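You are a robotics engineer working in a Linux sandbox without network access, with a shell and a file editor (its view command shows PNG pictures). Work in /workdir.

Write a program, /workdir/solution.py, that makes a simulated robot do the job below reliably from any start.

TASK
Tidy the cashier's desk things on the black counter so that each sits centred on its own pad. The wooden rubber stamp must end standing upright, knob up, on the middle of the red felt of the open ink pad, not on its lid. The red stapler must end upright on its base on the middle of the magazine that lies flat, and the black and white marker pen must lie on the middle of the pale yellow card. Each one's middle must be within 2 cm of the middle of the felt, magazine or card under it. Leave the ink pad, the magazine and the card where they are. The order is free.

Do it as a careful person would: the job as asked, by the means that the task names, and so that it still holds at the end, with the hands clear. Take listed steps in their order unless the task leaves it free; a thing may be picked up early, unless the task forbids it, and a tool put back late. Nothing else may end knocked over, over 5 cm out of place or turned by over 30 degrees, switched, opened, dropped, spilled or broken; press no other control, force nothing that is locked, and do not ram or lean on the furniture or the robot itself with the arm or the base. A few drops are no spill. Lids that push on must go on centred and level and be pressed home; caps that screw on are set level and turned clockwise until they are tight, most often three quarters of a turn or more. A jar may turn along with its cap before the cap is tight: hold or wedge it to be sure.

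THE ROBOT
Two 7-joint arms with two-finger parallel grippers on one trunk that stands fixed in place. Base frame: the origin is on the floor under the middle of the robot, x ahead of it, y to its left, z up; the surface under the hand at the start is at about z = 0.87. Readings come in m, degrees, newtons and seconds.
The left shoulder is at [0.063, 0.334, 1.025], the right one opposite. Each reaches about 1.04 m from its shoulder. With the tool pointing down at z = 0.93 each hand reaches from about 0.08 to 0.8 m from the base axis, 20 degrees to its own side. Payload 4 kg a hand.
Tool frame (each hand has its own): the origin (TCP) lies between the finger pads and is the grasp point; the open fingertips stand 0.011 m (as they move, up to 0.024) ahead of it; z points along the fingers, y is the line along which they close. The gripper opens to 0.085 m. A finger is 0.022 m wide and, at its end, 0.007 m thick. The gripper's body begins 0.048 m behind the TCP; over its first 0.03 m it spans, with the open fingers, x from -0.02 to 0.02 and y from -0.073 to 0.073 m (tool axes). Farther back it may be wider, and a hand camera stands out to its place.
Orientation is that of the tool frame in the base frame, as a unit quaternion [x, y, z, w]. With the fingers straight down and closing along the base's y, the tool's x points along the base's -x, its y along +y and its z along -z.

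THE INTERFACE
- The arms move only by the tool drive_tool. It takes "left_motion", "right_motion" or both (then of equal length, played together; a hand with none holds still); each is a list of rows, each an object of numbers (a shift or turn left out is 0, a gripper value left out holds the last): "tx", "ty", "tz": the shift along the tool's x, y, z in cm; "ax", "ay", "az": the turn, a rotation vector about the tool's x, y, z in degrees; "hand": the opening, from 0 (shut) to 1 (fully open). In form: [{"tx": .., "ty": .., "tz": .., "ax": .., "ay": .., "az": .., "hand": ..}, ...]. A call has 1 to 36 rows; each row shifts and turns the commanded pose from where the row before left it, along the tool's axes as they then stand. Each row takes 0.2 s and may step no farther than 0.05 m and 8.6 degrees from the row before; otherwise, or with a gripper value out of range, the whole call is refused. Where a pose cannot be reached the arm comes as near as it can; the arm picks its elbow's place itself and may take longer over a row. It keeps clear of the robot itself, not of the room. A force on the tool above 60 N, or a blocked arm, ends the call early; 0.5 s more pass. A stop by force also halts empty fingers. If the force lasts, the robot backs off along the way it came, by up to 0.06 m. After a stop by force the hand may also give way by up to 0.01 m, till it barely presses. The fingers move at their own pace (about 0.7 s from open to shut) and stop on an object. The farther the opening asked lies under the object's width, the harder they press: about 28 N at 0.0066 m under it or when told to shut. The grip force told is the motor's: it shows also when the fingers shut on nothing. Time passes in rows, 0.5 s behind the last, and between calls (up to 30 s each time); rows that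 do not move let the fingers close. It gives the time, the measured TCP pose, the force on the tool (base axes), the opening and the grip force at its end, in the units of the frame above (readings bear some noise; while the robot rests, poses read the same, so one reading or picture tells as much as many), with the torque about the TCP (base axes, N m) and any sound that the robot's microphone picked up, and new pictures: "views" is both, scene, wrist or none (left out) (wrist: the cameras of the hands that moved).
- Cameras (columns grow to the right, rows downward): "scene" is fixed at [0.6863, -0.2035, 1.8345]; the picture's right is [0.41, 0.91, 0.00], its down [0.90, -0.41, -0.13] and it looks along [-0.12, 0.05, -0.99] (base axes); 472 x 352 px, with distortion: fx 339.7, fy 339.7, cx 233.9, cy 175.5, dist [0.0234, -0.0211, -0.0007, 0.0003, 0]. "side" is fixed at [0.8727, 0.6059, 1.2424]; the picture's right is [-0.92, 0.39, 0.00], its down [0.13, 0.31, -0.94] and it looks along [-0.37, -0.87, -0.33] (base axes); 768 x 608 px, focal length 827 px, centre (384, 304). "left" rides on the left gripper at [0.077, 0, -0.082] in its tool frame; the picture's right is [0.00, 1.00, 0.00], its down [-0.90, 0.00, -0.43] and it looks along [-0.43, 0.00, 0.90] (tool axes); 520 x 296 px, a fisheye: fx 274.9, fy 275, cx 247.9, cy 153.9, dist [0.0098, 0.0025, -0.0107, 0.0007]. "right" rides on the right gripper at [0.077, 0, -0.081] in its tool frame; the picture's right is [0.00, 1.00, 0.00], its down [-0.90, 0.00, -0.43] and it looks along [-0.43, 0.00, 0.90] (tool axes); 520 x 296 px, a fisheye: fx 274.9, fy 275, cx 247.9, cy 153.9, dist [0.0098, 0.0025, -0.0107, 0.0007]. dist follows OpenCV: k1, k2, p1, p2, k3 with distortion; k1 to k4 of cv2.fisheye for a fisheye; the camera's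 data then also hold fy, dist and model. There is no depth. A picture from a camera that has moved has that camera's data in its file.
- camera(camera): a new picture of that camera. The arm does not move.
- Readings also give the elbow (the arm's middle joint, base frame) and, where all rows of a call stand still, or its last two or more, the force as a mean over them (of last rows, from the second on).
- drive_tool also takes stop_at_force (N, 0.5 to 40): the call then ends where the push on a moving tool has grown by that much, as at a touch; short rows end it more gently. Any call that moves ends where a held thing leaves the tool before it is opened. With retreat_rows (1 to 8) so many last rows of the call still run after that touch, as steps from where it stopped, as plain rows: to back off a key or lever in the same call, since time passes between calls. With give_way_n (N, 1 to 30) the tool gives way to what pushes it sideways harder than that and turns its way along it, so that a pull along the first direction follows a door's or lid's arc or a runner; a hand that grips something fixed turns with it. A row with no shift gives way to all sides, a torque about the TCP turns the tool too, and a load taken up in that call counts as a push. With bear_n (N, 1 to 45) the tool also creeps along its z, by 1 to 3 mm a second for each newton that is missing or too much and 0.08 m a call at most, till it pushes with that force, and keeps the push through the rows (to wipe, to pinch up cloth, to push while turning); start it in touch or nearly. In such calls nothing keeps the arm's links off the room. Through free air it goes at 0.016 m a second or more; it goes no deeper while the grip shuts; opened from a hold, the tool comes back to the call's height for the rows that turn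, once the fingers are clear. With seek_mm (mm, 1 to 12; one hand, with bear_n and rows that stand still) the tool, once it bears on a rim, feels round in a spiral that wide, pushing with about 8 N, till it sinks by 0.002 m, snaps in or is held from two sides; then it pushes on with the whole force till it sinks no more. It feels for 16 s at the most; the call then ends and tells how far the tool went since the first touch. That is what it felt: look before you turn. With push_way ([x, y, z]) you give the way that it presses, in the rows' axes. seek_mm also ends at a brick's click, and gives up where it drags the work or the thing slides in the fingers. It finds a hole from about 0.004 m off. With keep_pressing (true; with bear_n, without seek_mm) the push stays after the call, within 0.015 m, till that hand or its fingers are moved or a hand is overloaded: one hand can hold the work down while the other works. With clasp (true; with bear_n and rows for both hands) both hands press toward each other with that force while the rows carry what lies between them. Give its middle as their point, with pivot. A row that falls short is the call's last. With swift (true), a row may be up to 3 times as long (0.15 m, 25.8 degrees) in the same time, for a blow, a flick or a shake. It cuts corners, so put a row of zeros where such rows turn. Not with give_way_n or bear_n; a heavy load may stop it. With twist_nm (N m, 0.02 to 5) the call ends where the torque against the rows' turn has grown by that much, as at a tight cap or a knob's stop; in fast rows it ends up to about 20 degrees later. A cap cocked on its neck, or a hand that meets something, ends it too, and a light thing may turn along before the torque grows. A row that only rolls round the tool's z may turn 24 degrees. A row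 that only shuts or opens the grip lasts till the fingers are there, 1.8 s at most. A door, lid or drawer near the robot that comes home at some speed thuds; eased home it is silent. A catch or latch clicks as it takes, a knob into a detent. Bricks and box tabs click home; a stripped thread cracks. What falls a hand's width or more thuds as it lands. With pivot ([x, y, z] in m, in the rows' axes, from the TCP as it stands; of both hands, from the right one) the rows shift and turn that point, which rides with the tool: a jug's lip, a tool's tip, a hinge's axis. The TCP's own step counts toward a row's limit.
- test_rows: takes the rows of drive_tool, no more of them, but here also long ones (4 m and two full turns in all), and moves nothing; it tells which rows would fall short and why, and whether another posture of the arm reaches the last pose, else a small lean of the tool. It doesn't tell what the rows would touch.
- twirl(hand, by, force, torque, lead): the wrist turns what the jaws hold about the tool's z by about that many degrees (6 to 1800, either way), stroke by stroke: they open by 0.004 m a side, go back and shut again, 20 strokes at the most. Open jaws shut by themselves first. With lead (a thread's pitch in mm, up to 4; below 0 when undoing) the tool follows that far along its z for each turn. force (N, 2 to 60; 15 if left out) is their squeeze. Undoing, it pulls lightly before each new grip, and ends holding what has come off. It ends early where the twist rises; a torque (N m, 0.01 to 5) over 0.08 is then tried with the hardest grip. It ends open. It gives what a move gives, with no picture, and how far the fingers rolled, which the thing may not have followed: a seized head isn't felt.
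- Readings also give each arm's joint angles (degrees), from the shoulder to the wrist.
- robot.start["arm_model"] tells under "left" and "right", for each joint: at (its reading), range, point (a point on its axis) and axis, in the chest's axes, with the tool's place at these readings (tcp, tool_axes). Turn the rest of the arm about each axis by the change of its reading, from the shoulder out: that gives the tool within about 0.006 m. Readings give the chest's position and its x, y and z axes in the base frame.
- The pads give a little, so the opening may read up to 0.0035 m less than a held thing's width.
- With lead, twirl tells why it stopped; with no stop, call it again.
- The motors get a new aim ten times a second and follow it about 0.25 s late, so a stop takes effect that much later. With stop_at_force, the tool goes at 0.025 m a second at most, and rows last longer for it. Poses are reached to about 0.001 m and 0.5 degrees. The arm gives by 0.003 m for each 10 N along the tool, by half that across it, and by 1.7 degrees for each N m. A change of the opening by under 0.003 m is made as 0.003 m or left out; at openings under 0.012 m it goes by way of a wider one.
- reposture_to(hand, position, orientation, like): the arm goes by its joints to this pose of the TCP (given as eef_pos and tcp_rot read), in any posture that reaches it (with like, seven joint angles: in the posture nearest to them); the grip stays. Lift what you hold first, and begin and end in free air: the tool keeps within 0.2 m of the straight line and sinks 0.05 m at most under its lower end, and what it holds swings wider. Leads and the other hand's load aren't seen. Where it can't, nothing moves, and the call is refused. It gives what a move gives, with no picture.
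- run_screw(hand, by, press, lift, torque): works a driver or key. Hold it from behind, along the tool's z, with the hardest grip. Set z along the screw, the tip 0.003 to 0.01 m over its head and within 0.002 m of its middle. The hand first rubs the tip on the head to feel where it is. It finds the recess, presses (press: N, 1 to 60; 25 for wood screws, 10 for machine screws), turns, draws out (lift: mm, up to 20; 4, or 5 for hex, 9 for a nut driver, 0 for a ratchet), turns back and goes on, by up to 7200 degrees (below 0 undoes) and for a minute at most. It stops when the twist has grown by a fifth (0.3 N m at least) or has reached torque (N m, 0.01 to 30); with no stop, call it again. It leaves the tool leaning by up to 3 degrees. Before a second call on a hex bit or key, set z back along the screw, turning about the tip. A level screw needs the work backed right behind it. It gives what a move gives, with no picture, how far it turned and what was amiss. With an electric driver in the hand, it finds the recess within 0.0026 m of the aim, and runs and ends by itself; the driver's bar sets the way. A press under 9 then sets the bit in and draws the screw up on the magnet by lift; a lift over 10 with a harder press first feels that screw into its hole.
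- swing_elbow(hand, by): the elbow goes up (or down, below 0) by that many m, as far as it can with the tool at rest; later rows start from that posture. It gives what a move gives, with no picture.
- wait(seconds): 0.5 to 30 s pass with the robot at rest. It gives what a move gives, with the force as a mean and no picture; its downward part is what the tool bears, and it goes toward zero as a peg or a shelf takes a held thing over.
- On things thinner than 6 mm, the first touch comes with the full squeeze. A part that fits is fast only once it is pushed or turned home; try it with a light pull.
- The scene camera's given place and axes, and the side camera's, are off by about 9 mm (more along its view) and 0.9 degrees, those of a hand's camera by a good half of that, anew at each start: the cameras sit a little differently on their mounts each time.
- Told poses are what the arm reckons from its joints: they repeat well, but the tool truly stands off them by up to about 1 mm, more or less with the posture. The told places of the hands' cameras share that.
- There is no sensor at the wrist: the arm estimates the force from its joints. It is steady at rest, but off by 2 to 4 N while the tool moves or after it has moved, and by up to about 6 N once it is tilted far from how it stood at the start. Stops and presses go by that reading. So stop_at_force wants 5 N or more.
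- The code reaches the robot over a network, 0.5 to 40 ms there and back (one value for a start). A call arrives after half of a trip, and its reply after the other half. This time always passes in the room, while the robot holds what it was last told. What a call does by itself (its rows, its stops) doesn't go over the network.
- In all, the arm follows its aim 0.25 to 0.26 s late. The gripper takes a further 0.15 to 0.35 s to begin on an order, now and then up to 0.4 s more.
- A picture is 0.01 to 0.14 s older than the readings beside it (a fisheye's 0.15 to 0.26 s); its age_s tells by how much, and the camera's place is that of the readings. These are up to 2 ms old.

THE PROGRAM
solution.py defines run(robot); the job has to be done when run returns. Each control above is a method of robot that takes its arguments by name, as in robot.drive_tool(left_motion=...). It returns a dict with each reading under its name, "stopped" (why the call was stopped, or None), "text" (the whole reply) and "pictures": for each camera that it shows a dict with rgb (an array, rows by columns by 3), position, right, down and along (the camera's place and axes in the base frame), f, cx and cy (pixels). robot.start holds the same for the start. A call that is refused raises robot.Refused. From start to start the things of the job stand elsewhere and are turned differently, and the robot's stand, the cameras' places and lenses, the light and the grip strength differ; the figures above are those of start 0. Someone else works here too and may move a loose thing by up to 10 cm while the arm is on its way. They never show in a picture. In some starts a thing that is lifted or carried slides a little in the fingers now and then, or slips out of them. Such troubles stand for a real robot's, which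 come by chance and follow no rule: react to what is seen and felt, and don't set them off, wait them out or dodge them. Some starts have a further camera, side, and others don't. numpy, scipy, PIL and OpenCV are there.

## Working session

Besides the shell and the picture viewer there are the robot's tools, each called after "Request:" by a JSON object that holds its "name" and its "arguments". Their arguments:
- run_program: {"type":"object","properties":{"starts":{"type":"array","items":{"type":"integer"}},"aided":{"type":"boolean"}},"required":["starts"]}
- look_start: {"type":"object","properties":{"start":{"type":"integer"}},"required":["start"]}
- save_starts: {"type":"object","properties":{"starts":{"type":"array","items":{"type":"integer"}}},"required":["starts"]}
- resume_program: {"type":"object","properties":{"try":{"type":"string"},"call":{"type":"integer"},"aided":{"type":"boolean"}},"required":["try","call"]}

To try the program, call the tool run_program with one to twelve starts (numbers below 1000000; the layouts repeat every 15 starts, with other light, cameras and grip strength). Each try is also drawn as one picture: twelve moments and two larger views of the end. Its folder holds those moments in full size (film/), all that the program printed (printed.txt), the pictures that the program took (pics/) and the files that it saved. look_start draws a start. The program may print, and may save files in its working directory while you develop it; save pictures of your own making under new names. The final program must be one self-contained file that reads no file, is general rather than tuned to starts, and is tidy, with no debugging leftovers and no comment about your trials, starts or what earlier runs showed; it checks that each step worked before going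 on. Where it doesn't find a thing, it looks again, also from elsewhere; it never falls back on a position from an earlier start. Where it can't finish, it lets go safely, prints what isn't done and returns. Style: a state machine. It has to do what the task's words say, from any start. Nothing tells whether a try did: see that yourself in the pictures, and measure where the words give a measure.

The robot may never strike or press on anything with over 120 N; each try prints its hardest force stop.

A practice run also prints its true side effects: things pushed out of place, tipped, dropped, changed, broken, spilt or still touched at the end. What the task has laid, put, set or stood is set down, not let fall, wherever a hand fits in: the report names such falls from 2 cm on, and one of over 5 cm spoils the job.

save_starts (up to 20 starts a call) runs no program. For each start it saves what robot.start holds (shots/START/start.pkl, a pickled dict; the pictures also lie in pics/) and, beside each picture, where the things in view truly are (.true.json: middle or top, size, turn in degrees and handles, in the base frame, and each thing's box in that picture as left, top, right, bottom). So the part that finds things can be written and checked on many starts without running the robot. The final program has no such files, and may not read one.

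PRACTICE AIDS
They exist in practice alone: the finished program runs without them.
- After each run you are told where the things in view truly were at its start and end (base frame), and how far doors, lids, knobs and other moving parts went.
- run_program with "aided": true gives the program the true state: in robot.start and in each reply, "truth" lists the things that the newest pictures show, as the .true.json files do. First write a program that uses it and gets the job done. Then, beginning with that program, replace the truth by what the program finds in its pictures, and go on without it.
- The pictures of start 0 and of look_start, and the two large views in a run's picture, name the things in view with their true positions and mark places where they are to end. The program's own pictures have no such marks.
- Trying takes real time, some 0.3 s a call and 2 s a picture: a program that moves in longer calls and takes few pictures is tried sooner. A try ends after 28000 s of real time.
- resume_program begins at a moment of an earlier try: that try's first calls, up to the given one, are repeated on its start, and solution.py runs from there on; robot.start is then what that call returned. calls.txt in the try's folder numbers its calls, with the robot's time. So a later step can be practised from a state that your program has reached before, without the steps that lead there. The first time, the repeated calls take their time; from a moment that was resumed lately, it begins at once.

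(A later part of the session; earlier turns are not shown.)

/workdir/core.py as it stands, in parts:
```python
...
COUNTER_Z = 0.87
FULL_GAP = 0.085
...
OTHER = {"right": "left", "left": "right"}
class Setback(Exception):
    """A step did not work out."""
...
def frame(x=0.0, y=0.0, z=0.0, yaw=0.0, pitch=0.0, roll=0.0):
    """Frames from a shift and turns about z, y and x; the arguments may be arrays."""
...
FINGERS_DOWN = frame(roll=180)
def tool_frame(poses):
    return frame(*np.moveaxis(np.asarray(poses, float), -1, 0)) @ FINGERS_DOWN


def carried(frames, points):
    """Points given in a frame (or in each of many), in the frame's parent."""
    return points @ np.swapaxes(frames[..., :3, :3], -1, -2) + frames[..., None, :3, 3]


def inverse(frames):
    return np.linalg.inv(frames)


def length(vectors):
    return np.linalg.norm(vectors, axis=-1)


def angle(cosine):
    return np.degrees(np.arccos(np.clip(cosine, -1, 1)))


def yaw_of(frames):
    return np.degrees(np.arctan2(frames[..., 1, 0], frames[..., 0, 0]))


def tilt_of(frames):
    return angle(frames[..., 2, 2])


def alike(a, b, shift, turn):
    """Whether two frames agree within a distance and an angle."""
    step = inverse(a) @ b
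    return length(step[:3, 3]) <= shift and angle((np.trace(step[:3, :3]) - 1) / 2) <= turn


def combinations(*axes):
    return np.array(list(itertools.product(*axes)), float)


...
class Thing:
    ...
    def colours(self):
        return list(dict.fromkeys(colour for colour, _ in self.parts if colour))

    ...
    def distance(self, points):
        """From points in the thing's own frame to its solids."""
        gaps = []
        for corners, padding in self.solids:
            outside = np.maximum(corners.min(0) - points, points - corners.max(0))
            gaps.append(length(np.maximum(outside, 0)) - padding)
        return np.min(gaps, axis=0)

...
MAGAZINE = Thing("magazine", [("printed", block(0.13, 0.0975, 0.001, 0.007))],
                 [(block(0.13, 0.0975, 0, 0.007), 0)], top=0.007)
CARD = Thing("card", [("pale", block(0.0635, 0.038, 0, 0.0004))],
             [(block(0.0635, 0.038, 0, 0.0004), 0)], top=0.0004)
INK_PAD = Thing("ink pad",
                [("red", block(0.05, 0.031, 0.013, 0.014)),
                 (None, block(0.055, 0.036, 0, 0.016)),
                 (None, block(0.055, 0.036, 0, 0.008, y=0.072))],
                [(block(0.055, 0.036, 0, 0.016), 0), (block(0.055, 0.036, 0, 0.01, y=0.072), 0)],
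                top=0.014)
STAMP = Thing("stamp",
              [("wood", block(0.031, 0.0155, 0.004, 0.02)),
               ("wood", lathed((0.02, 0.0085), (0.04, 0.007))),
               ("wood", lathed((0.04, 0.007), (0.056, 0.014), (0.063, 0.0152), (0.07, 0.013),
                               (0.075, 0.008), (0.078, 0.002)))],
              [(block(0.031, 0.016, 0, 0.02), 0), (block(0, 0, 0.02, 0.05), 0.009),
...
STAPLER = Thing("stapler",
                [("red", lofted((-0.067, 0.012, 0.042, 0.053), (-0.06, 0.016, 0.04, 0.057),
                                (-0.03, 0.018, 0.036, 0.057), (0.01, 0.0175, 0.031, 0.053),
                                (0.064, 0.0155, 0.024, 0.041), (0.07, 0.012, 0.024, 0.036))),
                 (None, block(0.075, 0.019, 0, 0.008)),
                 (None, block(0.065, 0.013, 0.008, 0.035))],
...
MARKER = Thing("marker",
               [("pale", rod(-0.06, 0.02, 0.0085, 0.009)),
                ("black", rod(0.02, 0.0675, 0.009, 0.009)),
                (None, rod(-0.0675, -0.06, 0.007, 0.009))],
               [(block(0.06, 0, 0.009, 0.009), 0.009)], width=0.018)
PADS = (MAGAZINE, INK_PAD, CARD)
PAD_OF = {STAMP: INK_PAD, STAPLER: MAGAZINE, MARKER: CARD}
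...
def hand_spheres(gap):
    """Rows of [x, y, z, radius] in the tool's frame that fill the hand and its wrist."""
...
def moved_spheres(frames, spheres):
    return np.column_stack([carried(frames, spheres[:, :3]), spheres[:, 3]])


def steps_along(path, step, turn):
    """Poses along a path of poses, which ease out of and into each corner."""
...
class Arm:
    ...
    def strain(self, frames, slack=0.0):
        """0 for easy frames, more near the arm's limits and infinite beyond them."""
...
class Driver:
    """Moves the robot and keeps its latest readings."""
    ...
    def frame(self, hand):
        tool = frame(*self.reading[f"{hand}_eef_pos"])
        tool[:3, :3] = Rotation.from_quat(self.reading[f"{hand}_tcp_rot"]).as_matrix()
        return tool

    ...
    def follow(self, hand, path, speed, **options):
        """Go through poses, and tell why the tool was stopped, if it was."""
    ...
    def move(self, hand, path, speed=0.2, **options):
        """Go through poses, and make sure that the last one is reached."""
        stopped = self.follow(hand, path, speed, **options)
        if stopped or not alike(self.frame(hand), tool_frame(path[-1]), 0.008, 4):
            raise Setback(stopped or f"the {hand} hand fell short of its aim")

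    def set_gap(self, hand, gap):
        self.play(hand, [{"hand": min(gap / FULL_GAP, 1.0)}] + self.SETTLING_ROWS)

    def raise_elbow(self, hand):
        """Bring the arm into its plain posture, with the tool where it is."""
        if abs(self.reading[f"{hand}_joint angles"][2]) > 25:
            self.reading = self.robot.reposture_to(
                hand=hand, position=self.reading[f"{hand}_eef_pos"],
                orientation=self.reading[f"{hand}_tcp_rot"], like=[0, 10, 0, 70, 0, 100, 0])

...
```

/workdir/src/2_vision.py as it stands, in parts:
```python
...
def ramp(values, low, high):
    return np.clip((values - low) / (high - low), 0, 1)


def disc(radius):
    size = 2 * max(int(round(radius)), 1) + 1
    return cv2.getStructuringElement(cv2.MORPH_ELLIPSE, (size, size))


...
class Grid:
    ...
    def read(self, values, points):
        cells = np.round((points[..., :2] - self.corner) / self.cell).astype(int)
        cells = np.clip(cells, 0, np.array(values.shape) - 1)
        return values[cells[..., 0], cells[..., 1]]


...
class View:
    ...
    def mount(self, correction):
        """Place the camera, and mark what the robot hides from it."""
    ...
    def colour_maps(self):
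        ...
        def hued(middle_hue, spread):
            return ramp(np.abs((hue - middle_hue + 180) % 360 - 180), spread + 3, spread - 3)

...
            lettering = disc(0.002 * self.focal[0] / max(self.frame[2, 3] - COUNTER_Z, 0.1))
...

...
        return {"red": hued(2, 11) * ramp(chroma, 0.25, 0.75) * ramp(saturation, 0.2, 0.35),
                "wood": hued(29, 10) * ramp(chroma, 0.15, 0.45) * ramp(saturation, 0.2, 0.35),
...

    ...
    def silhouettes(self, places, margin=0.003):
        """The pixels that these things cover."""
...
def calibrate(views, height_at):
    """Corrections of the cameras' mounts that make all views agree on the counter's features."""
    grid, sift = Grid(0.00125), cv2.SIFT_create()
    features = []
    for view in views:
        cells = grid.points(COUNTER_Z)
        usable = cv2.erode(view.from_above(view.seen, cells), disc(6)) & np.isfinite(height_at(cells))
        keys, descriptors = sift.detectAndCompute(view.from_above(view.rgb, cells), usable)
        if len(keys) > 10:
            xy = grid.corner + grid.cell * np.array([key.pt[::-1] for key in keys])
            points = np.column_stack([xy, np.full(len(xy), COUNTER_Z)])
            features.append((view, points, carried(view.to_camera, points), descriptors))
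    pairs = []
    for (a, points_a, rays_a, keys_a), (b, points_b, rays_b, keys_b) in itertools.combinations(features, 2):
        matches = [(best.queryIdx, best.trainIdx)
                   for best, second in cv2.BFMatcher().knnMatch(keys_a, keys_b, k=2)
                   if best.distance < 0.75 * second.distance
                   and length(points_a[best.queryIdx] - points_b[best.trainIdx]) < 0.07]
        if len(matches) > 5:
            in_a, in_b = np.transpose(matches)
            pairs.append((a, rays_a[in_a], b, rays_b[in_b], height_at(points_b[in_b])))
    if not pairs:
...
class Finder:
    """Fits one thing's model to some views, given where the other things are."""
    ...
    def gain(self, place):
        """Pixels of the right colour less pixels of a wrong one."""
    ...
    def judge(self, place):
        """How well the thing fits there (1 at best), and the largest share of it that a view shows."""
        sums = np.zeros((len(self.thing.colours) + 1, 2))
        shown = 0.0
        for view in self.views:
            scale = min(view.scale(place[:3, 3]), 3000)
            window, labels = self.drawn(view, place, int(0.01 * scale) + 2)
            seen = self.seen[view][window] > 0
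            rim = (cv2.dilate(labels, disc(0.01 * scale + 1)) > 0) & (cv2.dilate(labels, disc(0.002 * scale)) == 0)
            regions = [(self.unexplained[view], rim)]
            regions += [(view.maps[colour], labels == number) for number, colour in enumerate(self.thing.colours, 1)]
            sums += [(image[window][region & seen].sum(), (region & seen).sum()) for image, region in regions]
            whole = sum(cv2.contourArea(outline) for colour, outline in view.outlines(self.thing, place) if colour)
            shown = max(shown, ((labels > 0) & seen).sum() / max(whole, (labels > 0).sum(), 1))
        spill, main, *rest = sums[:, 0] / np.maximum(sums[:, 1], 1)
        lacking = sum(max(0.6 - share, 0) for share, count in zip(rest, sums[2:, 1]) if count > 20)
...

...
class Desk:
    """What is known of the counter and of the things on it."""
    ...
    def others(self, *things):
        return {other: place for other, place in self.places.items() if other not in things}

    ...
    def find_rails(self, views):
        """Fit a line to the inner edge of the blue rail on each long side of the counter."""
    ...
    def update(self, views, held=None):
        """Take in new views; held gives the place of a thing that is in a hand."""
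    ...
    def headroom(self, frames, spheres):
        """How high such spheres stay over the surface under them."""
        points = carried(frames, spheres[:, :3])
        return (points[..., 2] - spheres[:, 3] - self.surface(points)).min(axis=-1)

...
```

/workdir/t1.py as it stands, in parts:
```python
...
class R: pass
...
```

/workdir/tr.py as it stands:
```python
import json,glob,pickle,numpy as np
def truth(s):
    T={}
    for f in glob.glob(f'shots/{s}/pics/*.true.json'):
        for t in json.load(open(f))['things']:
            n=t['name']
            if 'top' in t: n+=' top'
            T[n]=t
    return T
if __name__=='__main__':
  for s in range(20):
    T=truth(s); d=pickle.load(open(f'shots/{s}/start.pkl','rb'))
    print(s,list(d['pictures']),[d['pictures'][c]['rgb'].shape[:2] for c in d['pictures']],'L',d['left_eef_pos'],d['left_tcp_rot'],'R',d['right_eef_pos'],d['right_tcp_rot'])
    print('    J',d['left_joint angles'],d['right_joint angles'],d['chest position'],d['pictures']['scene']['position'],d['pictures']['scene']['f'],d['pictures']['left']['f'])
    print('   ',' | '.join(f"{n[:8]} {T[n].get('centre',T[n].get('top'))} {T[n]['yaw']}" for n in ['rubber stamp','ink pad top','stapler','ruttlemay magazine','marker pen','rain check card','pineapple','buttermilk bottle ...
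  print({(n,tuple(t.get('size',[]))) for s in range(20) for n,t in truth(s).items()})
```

View /workdir/tmp/a.png

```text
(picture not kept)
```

```bash
cd /workdir; cat > ed.py <<'E'
def sub(f,a,b):
    s=open(f).read();assert s.count(a)==1,(f,s.count(a),a[:70]);open(f,'w').write(s.replace(a,b))
M,V,P,J='src/1_models.py','src/2_vision.py','src/3_plan.py','src/4_job.py'
E
python3 - <<'E'
from ed import *
sub(V,'''        hiding = {other: place for other, place in others.items()
                  if other in PAD_OF or (other, thing) == (INK_PAD, STAPLER)}
        for view in views:
            self.seen[view] = view.seen & (1 - view.silhouettes(hiding))
            self.gains[view] = [(2 * view.maps[colour] - 1) * self.seen[view] for colour in thing.colours]
            self.unexplained[view] = view.maps[thing.colours[0]] * (1 - view.silhouettes(others))
''','''        for view in views:
            loose, paper, felt = (view.silhouettes({other: others[other] for other in group if other in others})
                                  for group in (PAD_OF, (CARD, MAGAZINE), (INK_PAD,)))
            # A colour tells nothing on a pad of that colour; black tells most on paper.
            worth = {"pale": 1 - paper, "red": 1 - felt, "black": 0.5 + 1.5 * paper}
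            self.seen[view] = view.seen & (1 - loose)
            votes = {colour: (2 * view.maps[colour] - 1) * self.seen[view] for colour in thing.colours}
            self.gains[view] = [np.where(vote > 0, vote * worth.get(colour, 1), vote) for colour, vote in votes.items()]
            self.unexplained[view] = view.maps[thing.colours[0]] * worth.get(thing.colours[0], 1)
''')
sub(V,'''        return main - spill - lacking, shown''','''        evidence = 3 * self.gain(place) / max(sums[1:, 1].sum(), 1)
        return min(main - spill - lacking, evidence), shown''')
sub(V,'''        printed = np.maximum(ramp(light, 1.4, 2.0), ramp(chroma, 0.2, 0.5))
        lettering = disc(0.002 * self.focal[0] / max(self.frame[2, 3] - COUNTER_Z, 0.1))
''','''        def closed(image):
            lettering = disc(0.002 * self.focal[0] / max(self.frame[2, 3] - COUNTER_Z, 0.1))
            return cv2.morphologyEx(image, cv2.MORPH_CLOSE, lettering)

        blue = hued(215, 15) * ramp(chroma, 0.3, 0.6) * ramp(saturation, 0.35, 0.5)
        printed = closed(np.maximum(ramp(light, 1.4, 2.0), ramp(chroma, 0.2, 0.5) * (1 - hued(215, 30))) * (1 - blue))
''')
sub(V,'''                "blue": hued(215, 15) * ramp(chroma, 0.4, 0.7) * ramp(saturation, 0.45, 0.6),
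                "pale": cv2.morphologyEx(ramp(rgb.min(axis=2), 1.25, 2.0), cv2.MORPH_CLOSE, lettering),
                "printed": cv2.morphologyEx(printed, cv2.MORPH_CLOSE, lettering),
                "black": cv2.morphologyEx(ramp(light, 0.95, 0.7), cv2.MORPH_CLOSE, lettering)}''','''                "pale": closed(ramp(rgb.min(axis=2), 1.25, 2.0)),
                "black": closed(ramp(light, 0.95, 0.7) * (1 - printed)),
                "printed": printed, "blue": blue}''')
E
cat > src/3_plan.py <<'E'
# ---------------------------------------------------------------------------------- planning

CARRY_HEIGHT = 0.03             # a carried thing's foot over the surface that it leaves or nears
HOVER = frame(z=-0.08)          # back along the fingers, for a close look
APPROACH = frame(z=np.linspace(0, -0.08, 6))
RELEASE_SLACK = 0.014           # the opening beyond a thing's width when it is let go


def raised(frames, height):
    return frame(z=height) @ frames


@dataclass
class Plan:
    thing: Thing
    hand: str
    pick: np.ndarray            # the tool's frame at the grip
    gap: float                  # the opening on the way there
    hold: np.ndarray            # the thing's frame in the tool's
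    goal: np.ndarray            # the thing's frame when it is set down
    cost: float
    stopover: bool = False      # it is set down on the bare counter, to be gripped anew


class Planner:
    """Chooses hands, grips and routes."""

    def __init__(self, desk, driver):
        self.desk = desk
        self.driver = driver

    def grips(self, thing, place):
        """Tool frames for taking a thing, its frame in the tool once the jaws are shut, and costs."""
        if thing is STAMP:
            options = combinations([0], [0.059], range(0, 360, 15), range(-100, 101, 10), [0])
        elif thing is STAPLER:
            options = combinations((0.005, 0.02), [0.035], (0, 180), range(-32, 33, 8), (0, -7, 7, -14, 14))
        else:
            options = combinations((0, -0.015, 0.015, -0.035, 0.035), [0.009], (0, 180),
                                   range(-30, 31, 10), (0, -10, 10, -20, 20))
        along, height, heading, pitch, roll = options.T
        depth = frame(z=-0.016 if thing is MARKER else 0)
        picks = place @ frame(along, 0, height, heading, pitch, roll) @ FINGERS_DOWN @ depth
        lift = np.maximum(0.003 - self.desk.headroom(picks, hand_spheres(thing.width + 0.01)), 0)
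        holds = inverse(frame(along, 0, height + lift * place[2, 2], heading, pitch) @ FINGERS_DOWN @ depth)
        slant = np.abs(picks[:, 2, 1])
        costs = (25 * np.abs(along) + 5 * slant + (angle(-picks[:, 2, 2]) / (50 if thing is STAMP else 30)) ** 2
                 + 0.6 * np.maximum(-picks[:, 2, 0], 0))
        usable = (lift < 0.008) & (slant < 0.36) & (picks[:, 2, 2] < -0.3)
        return raised(picks, lift)[usable], holds[usable], costs[usable]

    def goals(self, thing):
        """Frames in which a thing sits centred on its pad, and costs that favour sitting squarely."""
        pad = PAD_OF[thing]
        turns = np.arange(0, 360, 15)
        askew = np.abs(np.sin(np.radians(turns)))
        costs = {STAMP: np.where(askew < 0.51, 3 * askew, np.inf), MARKER: 1.2 * askew,
                 STAPLER: 0.3 * np.abs(np.sin(np.radians(2 * turns)))}[thing]
        return self.desk.places[pad] @ frame(z=pad.top, yaw=turns), costs

    def setting_costs(self, hand, starts, holds, goals):
        """For each hold and each goal, the cost of getting there; infinite if out of reach."""
        arm = self.driver.arms[hand]
        tools = goals[None] @ inverse(holds)[:, None]
        turn = np.abs(arm.pose(tools)[..., 3] - arm.pose(starts)[:, None, 3])
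        costs = np.maximum(arm.strain(tools), arm.strain(raised(tools, CARRY_HEIGHT))) + turn / 400
        lean = angle(-tools[..., 2, 2])
        return np.where(lean < 72, costs + (lean / 80) ** 2, np.inf)

    def fits_in(self, thing, hold, goal):
        """Whether there is room for a thing at its goal, and for the hand that lets go of it."""
        tools, spheres = goal @ inverse(hold) @ APPROACH, hand_spheres(thing.width + RELEASE_SLACK)
        return (self.desk.room(goal, thing.spheres(), (thing, PAD_OF[thing])) > 0.004
                and self.desk.room(tools, spheres, (thing,)).min() > 0.002
                and self.desk.headroom(tools[0], spheres) > -0.002)

    def transfer(self, thing, place, goals, goal_costs):
        """The cheapest way for one hand to take a thing from a place to one of some goals, or None."""
        picks, holds, costs = self.grips(thing, place)
        gaps, crowding = thing.width + np.array([0.026, 0.016, 0.009]), []
        for number, gap in enumerate(gaps):
            spheres = hand_spheres(gap)
            room = self.desk.room(picks[:, None] @ APPROACH, spheres, (thing,)).min(axis=1)
            own = (thing.distance(carried(inverse(holds), spheres[:, :3])) - spheres[:, 3]).min(axis=1)
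            crowding.append(np.where((room > 0.001) & (own > 0.002),
                                     3 * ramp(room, 0.014, 0) ** 2 + ramp(room, 0.03, 0) + 0.5 * number ** 2, np.inf))
        costs, gaps = costs + np.min(crowding, axis=0), gaps[np.argmin(crowding, axis=0)]
        totals = []
        for hand, arm in self.driver.arms.items():
            way = np.abs(arm.pose(picks @ HOVER) - self.driver.pose(hand))
            effort = np.minimum(2 * length(way[:, :3]) + way[:, 3:].sum(axis=1) / 50, 0.5)
            picking = costs + effort + np.maximum(arm.strain(picks), arm.strain(picks @ HOVER))
            totals.append(picking[:, None] + goal_costs + self.setting_costs(hand, picks, holds, goals))
        totals = np.array(totals)
        for index in np.argsort(totals, axis=None)[:min(np.isfinite(totals).sum(), 300)]:
            arm, grip, goal = np.unravel_index(index, totals.shape)
            if self.fits_in(thing, holds[grip], goals[goal]):
                return Plan(thing, list(self.driver.arms)[arm], picks[grip], gaps[grip], holds[grip],
                            goals[goal], totals[arm, grip, goal])
        return None

    def stopovers(self, thing):
        """Free spots on the bare counter that both hands reach, as frames of the thing."""
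        spots = combinations(np.arange(0.42, 0.7, 0.04), np.arange(-0.24, 0.13, 0.04))
        spots = frame(*spots[np.argsort(length(spots - (0.54, -0.06)))].T, COUNTER_Z)
        circle = np.array([[0, 0, 0, thing.radius + 0.015]])
        free = self.desk.room(spots, circle, (thing,)) > 0
        for pad, place in self.desk.others(*PAD_OF).items():
            free &= pad.distance(carried(inverse(place), spots[:, :3, 3])) > thing.radius
        lying = max([np.eye(4)] + thing.rests, key=lambda way: way[2, :3] @ self.desk.places[thing][2, :3])
        rests = [np.eye(4)] + [lying] * int(tilt_of(lying) > 10)
        return [spot @ frame(yaw=np.arange(0, 360, 45)) @ rest for spot in spots[free][:3] for rest in rests]

    def plan(self, thing):
        """A way to put a thing on its pad, or else to a spot from which there is one, or None."""
        place, goals = self.desk.places[thing], self.goals(thing)
        direct = self.transfer(thing, place, *goals)
        if direct:
            return direct
        for spots in self.stopovers(thing):
            onward = [self.transfer(thing, spot, *goals) for spot in spots]
            first = self.transfer(thing, place, spots, np.array([plan.cost + 5 if plan else np.inf for plan in onward]))
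            if first:
                first.stopover = True
                return first
        return None

    def goal_from_here(self, plan):
        """The best goal for a thing that is in the hand, as its pad lies now, or None."""
        goals, costs = (plan.goal[None], np.zeros(1)) if plan.stopover else self.goals(plan.thing)
        costs = costs + self.setting_costs(plan.hand, self.driver.frame(plan.hand)[None], plan.hold[None], goals)[0]
        costs += [0 if alike(goal, plan.goal, 0.02, 7) else 0.3 for goal in goals]
        for index in np.argsort(costs)[:np.isfinite(costs).sum()]:
            if self.fits_in(plan.thing, plan.hold, goals[index]):
                return goals[index]
        return None

    def route(self, hand, end, spheres, rises, without=()):
        """Poses that lead clear of everything to an end pose, at the first rise that serves."""
        arm, start = self.driver.arms[hand], self.driver.pose(hand)
        needed = min(0.02, self.desk.room(tool_frame([start, end]), spheres, without).min() - 0.002)
        corners = combinations(np.arange(0.34, 0.8, 0.05), np.arange(-0.45, 0.3, 0.05))
        corners = np.vstack([(start + end)[:2] / 2, corners])
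        legs = np.array([length(corners - start[:2]), length(corners - end[:2])]) + 1e-6
        for rise in rises:
            high_start, high_end = start.copy(), end.copy()
            high_start[2] = high_end[2] = max(start[2], end[2], min(start[2], end[2]) + rise)
            for index in np.argsort(legs.sum(axis=0), kind="stable")[:60]:
                for share in (legs[0, index] / legs[:, index].sum(), 0, 1):
                    corner = np.r_[corners[index], (high_start + share * (high_end - high_start))[2:]]
                    straight = index == 0 and 0 < share < 1
                    path = [high_start] + [corner] * (not straight) + [high_end, end]
                    frames = tool_frame(steps_along([start, *path], 0.015, 8))
                    if (np.isfinite(arm.strain(frames, slack=0.35)).all()
                            and self.desk.room(frames, spheres, without).min() >= needed
                            and self.desk.headroom(frames[1:], spheres).min(initial=1) > 0.005):
                        return path
        raise Setback(f"there is no clear way for the {hand} hand")


E
cat > src/4_job.py <<'E'
# ---------------------------------------------------------------------------------- the job

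class State(Enum):
    PREPARE = auto()
    SURVEY = auto()
    CHOOSE = auto()
    SEARCH = auto()
    APPROACH = auto()
    GRIP = auto()
    LIFT = auto()
    CARRY = auto()
    SET_DOWN = auto()
    RELEASE = auto()
    RECOVER = auto()
    CONFIRM = auto()
    FINISH = auto()
    END = auto()


class Job:
    """The state machine: each state is a method that returns the next state."""

    TOLERANCE = 0.012
    MOST_SETBACKS = 14
    MOST_STEPS = 160
    MOST_SEARCHES = 4
    OVERVIEW = {"right": (0.58, -0.25, COUNTER_Z + 0.33, 0, -25, 0),
                "left": (0.58, 0.04, COUNTER_Z + 0.33, 0, -25, 0)}
    CROSS_VIEWS = {"right": ((0.58, -0.1, COUNTER_Z + 0.21, 100, -10, -5),
                             (0.58, -0.12, COUNTER_Z + 0.21, -80, -10, 5)),
                   "left": ((0.58, 0.02, COUNTER_Z + 0.21, 80, -10, -5),
                            (0.58, 0.0, COUNTER_Z + 0.21, -100, -10, 5))}

    def __init__(self, robot):
        self.refused = robot.Refused
        self.driver = Driver(robot)
        self.desk = Desk()
        self.planner = Planner(self.desk, self.driver)
        self.hand = "right"
        self.plan = None
        self.holding = False
        self.setbacks = 0
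        self.searches = 0

    def run(self):
        state = State.PREPARE
        for step in itertools.count():
            if state is State.END:
                return
            try:
                if step == self.MOST_STEPS:
                    self.setbacks = self.MOST_SETBACKS
                    raise Setback("too many steps")
                state = getattr(self, state.name.lower())()
            except (Setback, self.refused) as trouble:
                print(f"{state.name}: {trouble}")
                self.setbacks += 1
                state = State.RECOVER if self.setbacks <= self.MOST_SETBACKS + 2 else State.FINISH

    # ------------------------------------------------------------------------------ helpers

    def held_place(self):
        return self.driver.frame(self.hand) @ self.plan.hold

    def look(self):
        views = self.driver.look(self.hand)
        self.desk.update(views, {self.plan.thing: self.held_place()} if self.holding else None)
        return views

    def travel(self, hand, pose):
        """Take an empty hand to a pose, high over the things unless it is nearly there."""
        pose, start = np.array(pose, float), self.driver.pose(hand)
        if alike(tool_frame(start), tool_frame(pose), 0.001, 1):
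            return
        near = alike(tool_frame(start), tool_frame(pose), 0.02, 12)
        rise = 0 if near else max(COUNTER_Z + 0.14 - min(start[2], pose[2]), 0)
        spheres = hand_spheres(self.driver.gap(hand))
        self.driver.move(hand, self.planner.route(hand, pose, spheres, (rise, 0, rise + 0.06)))

    def use(self, hand):
        """Make this the working hand, with the other one out of its way."""
        other = self.driver.arms[OTHER[hand]]
        if not alike(self.driver.frame(other.hand), tool_frame(other.parked), 0.02, 10):
            self.travel(other.hand, other.parked)
        self.hand = hand

    def visit(self, hand, pose):
        self.use(hand)
        self.travel(hand, pose)
        if self.driver.gap(hand) < 0.9 * FULL_GAP:
            self.driver.set_gap(hand, FULL_GAP)

    def undone(self):
        return [thing for thing in PAD_OF if self.desk.miss(thing) > self.TOLERANCE]

    def check_hold(self):
        if self.driver.gap(self.hand) < 0.4 * self.plan.thing.width:
            self.holding = False
            raise Setback(f"the {self.plan.thing.name} is not in the fingers")

    def shift_to(self, tool):
        """The pose of a tool frame near the present one."""
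        pose, now = self.driver.arms[self.hand].pose(tool), self.driver.pose(self.hand)
        pose[3] = (pose[3] - now[3] + 180) % 360 - 180 + now[3]
        return pose

    # ------------------------------------------------------------------------------ states

    def prepare(self):
        """Draw both hands up and back, and turn their wrists to the middle of their range."""
        for hand, arm in self.driver.arms.items():
            start = self.driver.pose(hand)
            self.driver.move(hand, [np.r_[min(start[0], 0.38), start[1], arm.parked[2], start[3:]]])
        for hand in ("left", "right"):
            self.driver.follow(hand, [self.driver.arms[hand].parked], 0.2)
            self.driver.raise_elbow(hand)
            self.driver.move(hand, [self.driver.arms[hand].parked])
        return State.SURVEY

    def survey(self):
        """See the counter from several sides, calibrate the cameras and find the things."""
        overviews, cross_views = [], []
        for hand in ("left", "right"):
            self.visit(hand, self.OVERVIEW[hand])
            overviews.append(self.driver.look(hand))
            self.desk.find_rails(overviews[-1])
            self.desk.update(overviews[-1])
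            for pose in self.CROSS_VIEWS[hand]:
                self.visit(hand, pose)
                cross_views.append(self.driver.look(hand)[1])
        views = overviews[0] + overviews[1] + cross_views
        self.desk.mounts = calibrate(views, self.desk.flat_surface)
        for view in views:
            view.mount(self.desk.mounts.get(view.camera, np.eye(4)))
        self.desk.find_rails(views)
        self.desk.update(overviews[0] + overviews[1])
        return State.CHOOSE

    def choose(self):
        """Pick the next thing to move, the tallest first."""
        if not self.undone():
            return State.CONFIRM
        if len(self.desk.places) < len(PADS) + len(PAD_OF) and self.searches == 0:
            return State.SEARCH
        for thing in self.undone():
            if thing in self.desk.places and PAD_OF[thing] in self.desk.places:
                self.plan = self.planner.plan(thing)
                if self.plan:
                    return State.APPROACH
        return State.SEARCH if self.searches < self.MOST_SEARCHES else State.FINISH

    def search(self):
        """Look again, from other places, until everything is found."""
        self.searches += 1
        for hand in (self.hand, OTHER[self.hand]):
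            for pose in (self.OVERVIEW[hand], *self.CROSS_VIEWS[hand]):
                self.visit(hand, pose)
                self.look()
                if len(self.desk.places) == len(PADS) + len(PAD_OF):
                    return State.CHOOSE
        return State.CHOOSE

    def approach(self):
        """Hover over the thing and look at it closely; go on if the planned grip still suits."""
        plan = self.plan
        self.use(plan.hand)
        self.travel(plan.hand, self.driver.arms[plan.hand].pose(plan.pick @ HOVER))
        self.look()
        if plan.thing not in self.undone() or not {plan.thing, PAD_OF[plan.thing]} <= self.desk.places.keys():
            return State.CHOOSE
        self.plan = self.planner.plan(plan.thing)
        if not self.plan:
            return State.CHOOSE
        suits = self.plan.hand == plan.hand and alike(self.plan.pick, plan.pick, 0.012, 6)
        return State.GRIP if suits else State.APPROACH

    def grip(self):
        """Go down round the thing, see that it is still there and shut the fingers."""
        plan, expected = self.plan, self.desk.places[self.plan.thing]
        self.driver.set_gap(self.hand, plan.gap)
        self.driver.move(self.hand, [self.shift_to(plan.pick @ frame(z=-0.055))], 0.08)
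        self.driver.move(self.hand, [self.shift_to(plan.pick)], 0.04, stop_at_force=10)
        self.look()
        place = self.desk.places.get(plan.thing)
        if place is None or not alike(place, expected, 0.01, 10):
            raise Setback(f"the {plan.thing.name} is no longer between the fingers")
        self.driver.set_gap(self.hand, 0)
        if abs(self.driver.gap(self.hand) - plan.thing.width) > 0.007:
            raise Setback(f"the fingers did not shut on the {plan.thing.name}")
        self.holding = True
        del self.desk.places[plan.thing]
        return State.LIFT

    def lift(self):
        self.driver.move(self.hand, [self.shift_to(raised(self.driver.frame(self.hand), CARRY_HEIGHT))], 0.05)
        self.look()
        self.check_hold()
        return State.CARRY

    def carry(self):
        """Take the thing low over the counter to above its goal, and look at the goal again."""
        plan = self.plan
        above = raised(plan.goal @ inverse(plan.hold), CARRY_HEIGHT)
        spheres = np.vstack([hand_spheres(plan.thing.width), moved_spheres(plan.hold, plan.thing.spheres())])
        path = self.planner.route(self.hand, self.driver.arms[self.hand].pose(above), spheres, (0, 0.012, 0.05, 0.08))
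        self.driver.move(self.hand, path, 0.12)
        self.look()
        self.check_hold()
        goal = self.planner.goal_from_here(plan) if PAD_OF[plan.thing] in self.desk.places else None
        if goal is None:
            raise Setback(f"the {PAD_OF[plan.thing].name} cannot be reached with this grip")
        plan.goal = goal
        still = alike(raised(goal @ inverse(plan.hold), CARRY_HEIGHT), above, 0.012, 8)
        return State.SET_DOWN if still else State.CARRY

    def set_down(self):
        """Lower the thing until the surface takes it."""
        tool = self.plan.goal @ inverse(self.plan.hold)
        self.driver.move(self.hand, [self.shift_to(raised(tool, 0.02))], 0.05)
        self.driver.follow(self.hand, [self.shift_to(raised(tool, -0.001))], 0.01, stop_at_force=6)
        self.check_hold()
        return State.RELEASE

    def release(self):
        """Open the fingers, draw back along them and look at the result."""
        self.driver.set_gap(self.hand, self.plan.thing.width + RELEASE_SLACK)
        self.holding = False
        self.desk.places[self.plan.thing] = self.held_place()
        self.driver.move(self.hand, [self.shift_to(self.driver.frame(self.hand) @ HOVER)], 0.08)
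        self.look()
        self.searches = 0
        return State.CHOOSE

    def recover(self):
        """Put down what is held, get the hand clear and look again."""
        if self.plan is None:
            return State.PREPARE if self.setbacks < 3 else State.FINISH
        if self.holding and self.driver.gap(self.hand) > 0.4 * self.plan.thing.width:
            down = raised(self.driver.frame(self.hand), COUNTER_Z - 0.002 - self.held_place()[2, 3])
            self.driver.follow(self.hand, [self.shift_to(down)], 0.02, stop_at_force=6)
        self.holding = False
        self.driver.set_gap(self.hand, max(self.driver.gap(self.hand), self.plan.thing.width) + 0.01)
        if self.driver.pose(self.hand)[2] < COUNTER_Z + 0.12:
            self.driver.follow(self.hand, [self.shift_to(self.driver.frame(self.hand) @ HOVER)], 0.08)
        self.look()
        self.searches = 0
        return State.CHOOSE if self.setbacks <= self.MOST_SETBACKS else State.FINISH

    def confirm(self):
        """Measure all three things once more from above."""
        for hand in (self.hand, OTHER[self.hand]):
            self.visit(hand, self.OVERVIEW[hand])
            self.look()
        return State.CHOOSE if self.undone() else State.FINISH

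    def finish(self):
        """Report how things stand."""
        for thing, pad in PAD_OF.items():
            miss = self.desk.miss(thing)
            if miss < 0.02:
                print(f"done: the {thing.name} is {1000 * miss:.0f} mm from the middle of the {pad.name}")
            else:
                print(f"NOT done: the {thing.name} is not seen upright on the middle of the {pad.name}")
        return State.END


def run(robot):
    Job(robot).run()
E
cat > dev.py <<'E'


# ==== development harness ====
import pickle as _pk, time as _tm, traceback as _tb
_N={STAMP:'rubber stamp',STAPLER:'stapler',MARKER:'marker pen',CARD:'rain check card',MAGAZINE:'ruttlemay magazine',INK_PAD:'ink pad top'}
def _truth(r):
    return {t['name']+(' top' if 'top' in t else ''):t for t in r.get('truth',[])}
def run(robot):
    log=open('trace.txt','w');looks=[]
    def P(*a):print(*a,file=log,flush=True)
    job=Job(robot);d=job.driver
    def f(a,n=3):return ' '.join(f'{x:.{n}f}' for x in a)
    def wrap(n):
        o=getattr(job,n)
        def g():
            t=_tm.process_time();P(f"== {n.upper()} t={d.reading['t']}")
            try:r=o()
            except Exception as e:P('   !!',repr(e));raise
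            p=job.plan
            if n in('choose','approach') and p and r in(State.APPROACH,State.GRIP):
                a=d.arms[p.hand];P(f'   plan {p.thing.name} {p.hand} pick {f(a.pose(p.pick))} gap {p.gap:.3f} set {f(a.pose(p.goal@inverse(p.hold)))} cost {p.cost:.2f} stop {p.stopover} cpu {_tm.process_time()-t:.1f}')
            return r
        setattr(job,n,g)
    for s in State:
        if s is not State.END:wrap(s.name.lower())
    play=d.play
    def play2(hand,rows,**k):
        r=play(hand,rows,**k);R=d.reading
        if rows and 'views' not in k:
            p=d.pose(hand);T=_truth(R);t=T.get(_N[job.plan.thing]) if job.plan else None
            P(f"   {hand[0]} {len(rows)} -> {f(p[:3],4)} {f(p[3:],0)} gap {d.gap(hand):.4f} F {f(R[hand+'_force'],1)} J {f(R[hand+'_joint angles'],0)}",(f"| {t['centre']} y{t['yaw']} t{t['tilt']} foot {t['foot_top_z'][0]}" if t else ''),(r or '')[:150])
        return r
    d.play=play2
    look=d.look
    def look2(hand,*a,**k):
        v=look(hand,*a,**k);R=dict(d.reading);R['pictures']={c:p for c,p in R['pictures'].items() if c!='side'}
        looks.append(dict(hand=hand,reading=R,held=(job.plan.thing.name,job.plan.hold) if job.holding else None,places={t.name:p for t,p in job.desk.places.items()}))
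        return v
    d.look=look2
    upd=job.desk.update
    def upd2(views,held=None):
        upd(views,held);k=job.desk;T=_truth(d.reading);o=[]
        for t,n in _N.items():
            if t in k.places:
                p=k.places[t];q,sh=Finder(t,views,{**k.others(t),**(held or {})}).judge(p);s=f'{t.name[:5]} '
                if n in T:
                    e=(p[:2,3]-T[n].get('centre',T[n].get('top'))[:2])*1000;m=90 if t is MAGAZINE else 180 if t in(CARD,STAMP) else 360
                    s+=f"e{e[0]:.0f},{e[1]:.0f},{(yaw_of(p)-T[n]['yaw']+m/2)%m-m/2:.0f}"
                else:s+=f'{p[0,3]*1000:.0f},{p[1,3]*1000:.0f},{yaw_of(p):.0f}'
                o.append(s+f" q{q*100:.0f} s{sh*100:.0f}"+(' TIPPED' if tilt_of(p)>5 else ''))
            elif t not in (held or {}):o.append(t.name[:5]+' LOST')
        P(f'   look{len(looks)-1}',' | '.join(o))
    job.desk.update=upd2
    if '_hook' in globals():_hook(job,P)
    try:job.run()
    finally:
        st={k:v for k,v in robot.start.items() if k!='pictures'}
        _pk.dump(dict(start=st,looks=looks,mounts=job.desk.mounts,rails=(job.desk.past_near_rail,job.desk.before_far_rail)),open('log.pkl','wb'))
E
cat > build.sh <<'E'
#!/bin/bash
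# build.sh [dev [hook.py]] : core.py = src/*.py ; solution.py = core (+ harness)
cd /workdir; cat src/*.py > core.py; cp core.py solution.py
if [ "$1" = dev ]; then cat dev.py $2 >> solution.py; fi
python3 -c "import solution"
E
chmod +x build.sh; ./build.sh dev; python3 t1.py 0 40 | awk -F'|' '{print NR-1,$3,$4,$5}' | paste - - | cut -c1-170
```

```text
0 marke  -2, -6, -1 q0.84 card  -2, -7, -0 q0.99 magaz  -4,-12,  1 q0.95	1 marke -10,-10,  0 q0.87 card  -5,-11,  1 q0.96 magaz -10,-10,  1 q0.96
2 marke -26, 10, -1 q0.79 card -26, 11,  1 q0.99 magaz -24, 13, -0 q0.98	3 marke  -4, -6, -2 q0.78 card  -4, -6,  1 q0.98 magaz  -5, -4,  0 q0.97
4 marke  12,  4, -1 q0.88 card  13,  2,  2 q0.97 magaz  14,  6,  0 q0.99	5 marke  -7, -3,  1 q0.84 card  -8, -2, -0 q0.99 magaz  -4, -1, -0 q0.99
6 marke  -6,  1, -1 q0.87 card  -5, -1, -2 q0.98 magaz ---	7 marke  24,  0, -0 q0.91 card  26, -2,  1 q0.97 magaz  28,  1, -0 q0.99
8 marke  -9, 22, -0 q0.93 card  -9, 21,  1 q0.98 magaz  -9, 21, -0 q0.98	9 marke -16, -6, -1 q0.90 card -16, -3,  0 q0.99 magaz  -8, -2, -0 q0.99
10 marke   5,-11, -0 q0.79 card  -2, -8, -0 q0.99 magaz   6, -5, -0 q0.99	11 marke -11,  0, -1 q0.93 card -13, -2, -0 q0.99 magaz  -6, -2, -0 q0.98
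12 marke 123,-645, 32 q0.70 card   2, 10, -0 q0.95 magaz  -6,  1,  0 q0.97	13 marke   1,  5, -1 q0.87 card   2, -0,  0 q0.99 magaz   1,  6,  0 q0.98
14 marke   1,-12, -3 q0.81 card   4,-17,  0 q0.97 magaz  -6,-17,  0 q0.93	15 marke -13, -7, -1 q0.84 card  -7, -8,  1 q0.99 magaz  -9, -3,  0 q0.98
16 marke  -6, -1, -2 q0.86 card  -9, -2, -0 q0.98 magaz  -6, -4,  0 q0.97	17 marke  13,-10, -8 q0.77 card  10, -7,  1 q0.99 magaz  14,  2,  1 q0.98
18 marke  -3,  1, -2 q0.70 card  -6, -5,  1 q0.97 magaz -13, -5, -0 q0.94	19 marke  -7,  1, -8 q0.85 card  -9, -2,  0 q0.98 magaz   2,  4, -0 q0.98
20 marke  10, 10,  1 q0.91 card  13,  6,  1 q0.98 magaz  11,  7, -0 q0.96	21 marke   2,  6, -2 q0.90 card   4,  1,  1 q0.97 magaz   4,  3,  1 q0.97
22 marke  -2, 28,  3 q0.83 card --- magaz  40, 24,  1 q0.71	23 marke -10, 13, -3 q0.81 card  -9, 10,  0 q0.97 magaz -11,  6, -0 q0.95
24 marke   8,  6, -1 q0.90 card   7,  2,  1 q0.98 magaz   6,  5,  1 q0.97	25 marke -28, -4, -0 q0.80 card -23, -7, -0 q0.98 magaz -29,-11, -1 q0.96
26 marke 152,-678, 31 q0.70 card  -1, 16,  0 q0.99 magaz   1, 17, -0 q0.98	27 marke   0,  5, -1 q0.84 card   3,  2,  1 q0.98 magaz  -1,  4,  1 q0.97
28 marke -21,  8, -0 q0.92 card -21, -1,  1 q0.99 magaz -16, 15,  0 q0.99	29 marke  -4,  3,  2 q0.91 card  -6, -2,  1 q0.99 magaz  -6,  7,  1 q0.98
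30 marke   7, -1, -6 q0.78 card  12, -1,  1 q0.99 magaz   5,  4,  1 q0.98	31 marke  13, -7, -1 q0.88 card  17, -9,  1 q0.97 magaz  13, -6,  0 q0.97
32 marke -11, -5, -1 q0.84 card  -8, -5,  0 q0.98 magaz  -9, -9, -0 q0.96	33 marke  -6,  9, -2 q0.78 card  -5,  4,  0 q0.96 magaz  -6,  3, -0 q0.95
34 marke  -2,-26, -9 q0.87 card  -1,-25, -1 q0.98 magaz   0,-27, -1 q0.96	35 marke  -4,  4, -2 q0.78 card  -2,  1, -1 q0.98 magaz   1, -1, -0 q0.98
36 marke   0,-11,  0 q0.95 card   1,-14, -0 q0.99 magaz   3,-11, -0 q0.98	37 marke -20, -2, -1 q0.94 card -19, -3,  1 q0.98 magaz -18, -4, -1 q0.98
38 marke  13, 26, -1 q0.91 card --- magaz  19, 24, -0 q0.99	39 marke  -1,  1,  1 q0.89 card  -1, -2,  0 q0.98 magaz  -2, -1,  0 q0.96
```

Request:
{"name": "run_program", "arguments": {"starts": [0,1], "aided": true}}

```text
start 0: the program ran to its end; ended at 59 s after 24 calls; force stops 0; side effects: none; picture: runs/005_start0/film.png
truly, at the start (base frame, m): rubber stamp middle [0.807, -0.356, 0.909], turned 90.0 degrees; ink pad top [0.716, -0.37, 0.884], turned 90.0 degrees; stapler middle [0.527, -0.255, 0.886], turned 90.0 degrees; ruttlemay magazine middle [0.73, 0.08, 0.873], turned 90.0 degrees; marker pen middle [0.51, -0.024, 0.879], turned 90.0 degrees; rain check card middle [0.672, -0.202, 0.87], turned -151.0 degrees; lid middle [0.445, -0.665, 1.123], turned -170.0 degrees; stapler arm middle [0.527, -0.254, 0.911], turned to -0.0 degrees (shut 0.0, open 9.0); buttermilk bottle middle [0.445, -0.665, 0.999], turned -170.0 degrees; pineapple middle [0.57, -0.6, 1.005], turned 90.0 degrees; ink pad middle [0.68, -0.37, 0.878], turned 90.0 degrees
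truly, at the end (base frame, m): rubber stamp middle [0.807, -0.356, 0.909], turned 90.0 degrees; ink pad top [0.716, -0.37, 0.884], turned 90.0 degrees; stapler middle [0.527, -0.255, 0.886], turned 90.0 degrees; ruttlemay magazine middle [0.73, 0.08, 0.873], turned 90.0 degrees; marker pen middle [0.51, -0.024, 0.879], turned 90.0 degrees; rain check card middle [0.672, -0.202, 0.87], turned -151.0 degrees; lid middle [0.445, -0.665, 1.123], turned -170.0 degrees; stapler arm middle [0.527, -0.254, 0.911], turned to -0.0 degrees (shut 0.0, open 9.0); buttermilk bottle middle [0.445, -0.665, 0.999], turned -170.0 degrees; pineapple middle [0.57, -0.6, 1.005], turned 90.0 degrees
truly, parts that move: stapler arm turns from 0 (shut) to 9 (open) degrees: -0 at the start, -0 to -0 on the way, -0 at the end
SURVEY: there is no clear way for the left hand
SURVEY: there is no clear way for the left hand
SURVEY: there is no clear way for the left hand
NOT done: the stamp is not seen upright on the middle of the ink pad
NOT done: the stapler is not seen upright on the middle of the magazine
NOT done: the marker is not seen upright on the middle of the card

start 1: the program ran to its end; ended at 54 s after 24 calls; force stops 0; side effects: none; picture: runs/005_start1/film.png
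truly, at the start (base frame, m): rubber stamp middle [0.865, -0.109, 0.909], turned 90.0 degrees; ink pad top [0.766, -0.37, 0.884], turned 90.0 degrees; stapler middle [0.426, -0.495, 0.886], turned 90.0 degrees; ruttlemay magazine middle [0.78, 0.08, 0.873], turned 90.0 degrees; marker pen middle [0.525, 0.031, 0.879], turned 90.0 degrees; rain check card middle [0.458, -0.24, 0.87], turned -30.0 degrees; stapler arm middle [0.426, -0.493, 0.911], turned to -0.0 degrees (shut 0.0, open 9.0); lid middle [0.495, -0.665, 1.123], turned -170.0 degrees; buttermilk bottle middle [0.495, -0.665, 0.999], turned -170.0 degrees
truly, at the end (base frame, m): rubber stamp middle [0.865, -0.109, 0.909], turned 90.0 degrees; ink pad top [0.766, -0.37, 0.884], turned 90.0 degrees; stapler middle [0.426, -0.495, 0.886], turned 90.0 degrees; ruttlemay magazine middle [0.78, 0.08, 0.873], turned 90.0 degrees; marker pen middle [0.525, 0.031, 0.879], turned 90.0 degrees; rain check card middle [0.458, -0.24, 0.87], turned -30.0 degrees; stapler arm middle [0.426, -0.493, 0.911], turned to -0.0 degrees (shut 0.0, open 9.0); lid middle [0.495, -0.665, 1.123], turned -170.0 degrees; buttermilk bottle middle [0.495, -0.665, 0.999], turned -170.0 degrees
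truly, parts that move: stapler arm turns from 0 (shut) to 9 (open) degrees: -0 at the start, -0 to -0 on the way, -0 at the end
SURVEY: there is no clear way for the left hand
SURVEY: there is no clear way for the left hand
SURVEY: there is no clear way for the left hand
NOT done: the stamp is not seen upright on the middle of the ink pad
NOT done: the stapler is not seen upright on the middle of the magazine
NOT done: the marker is not seen upright on the middle of the card
```

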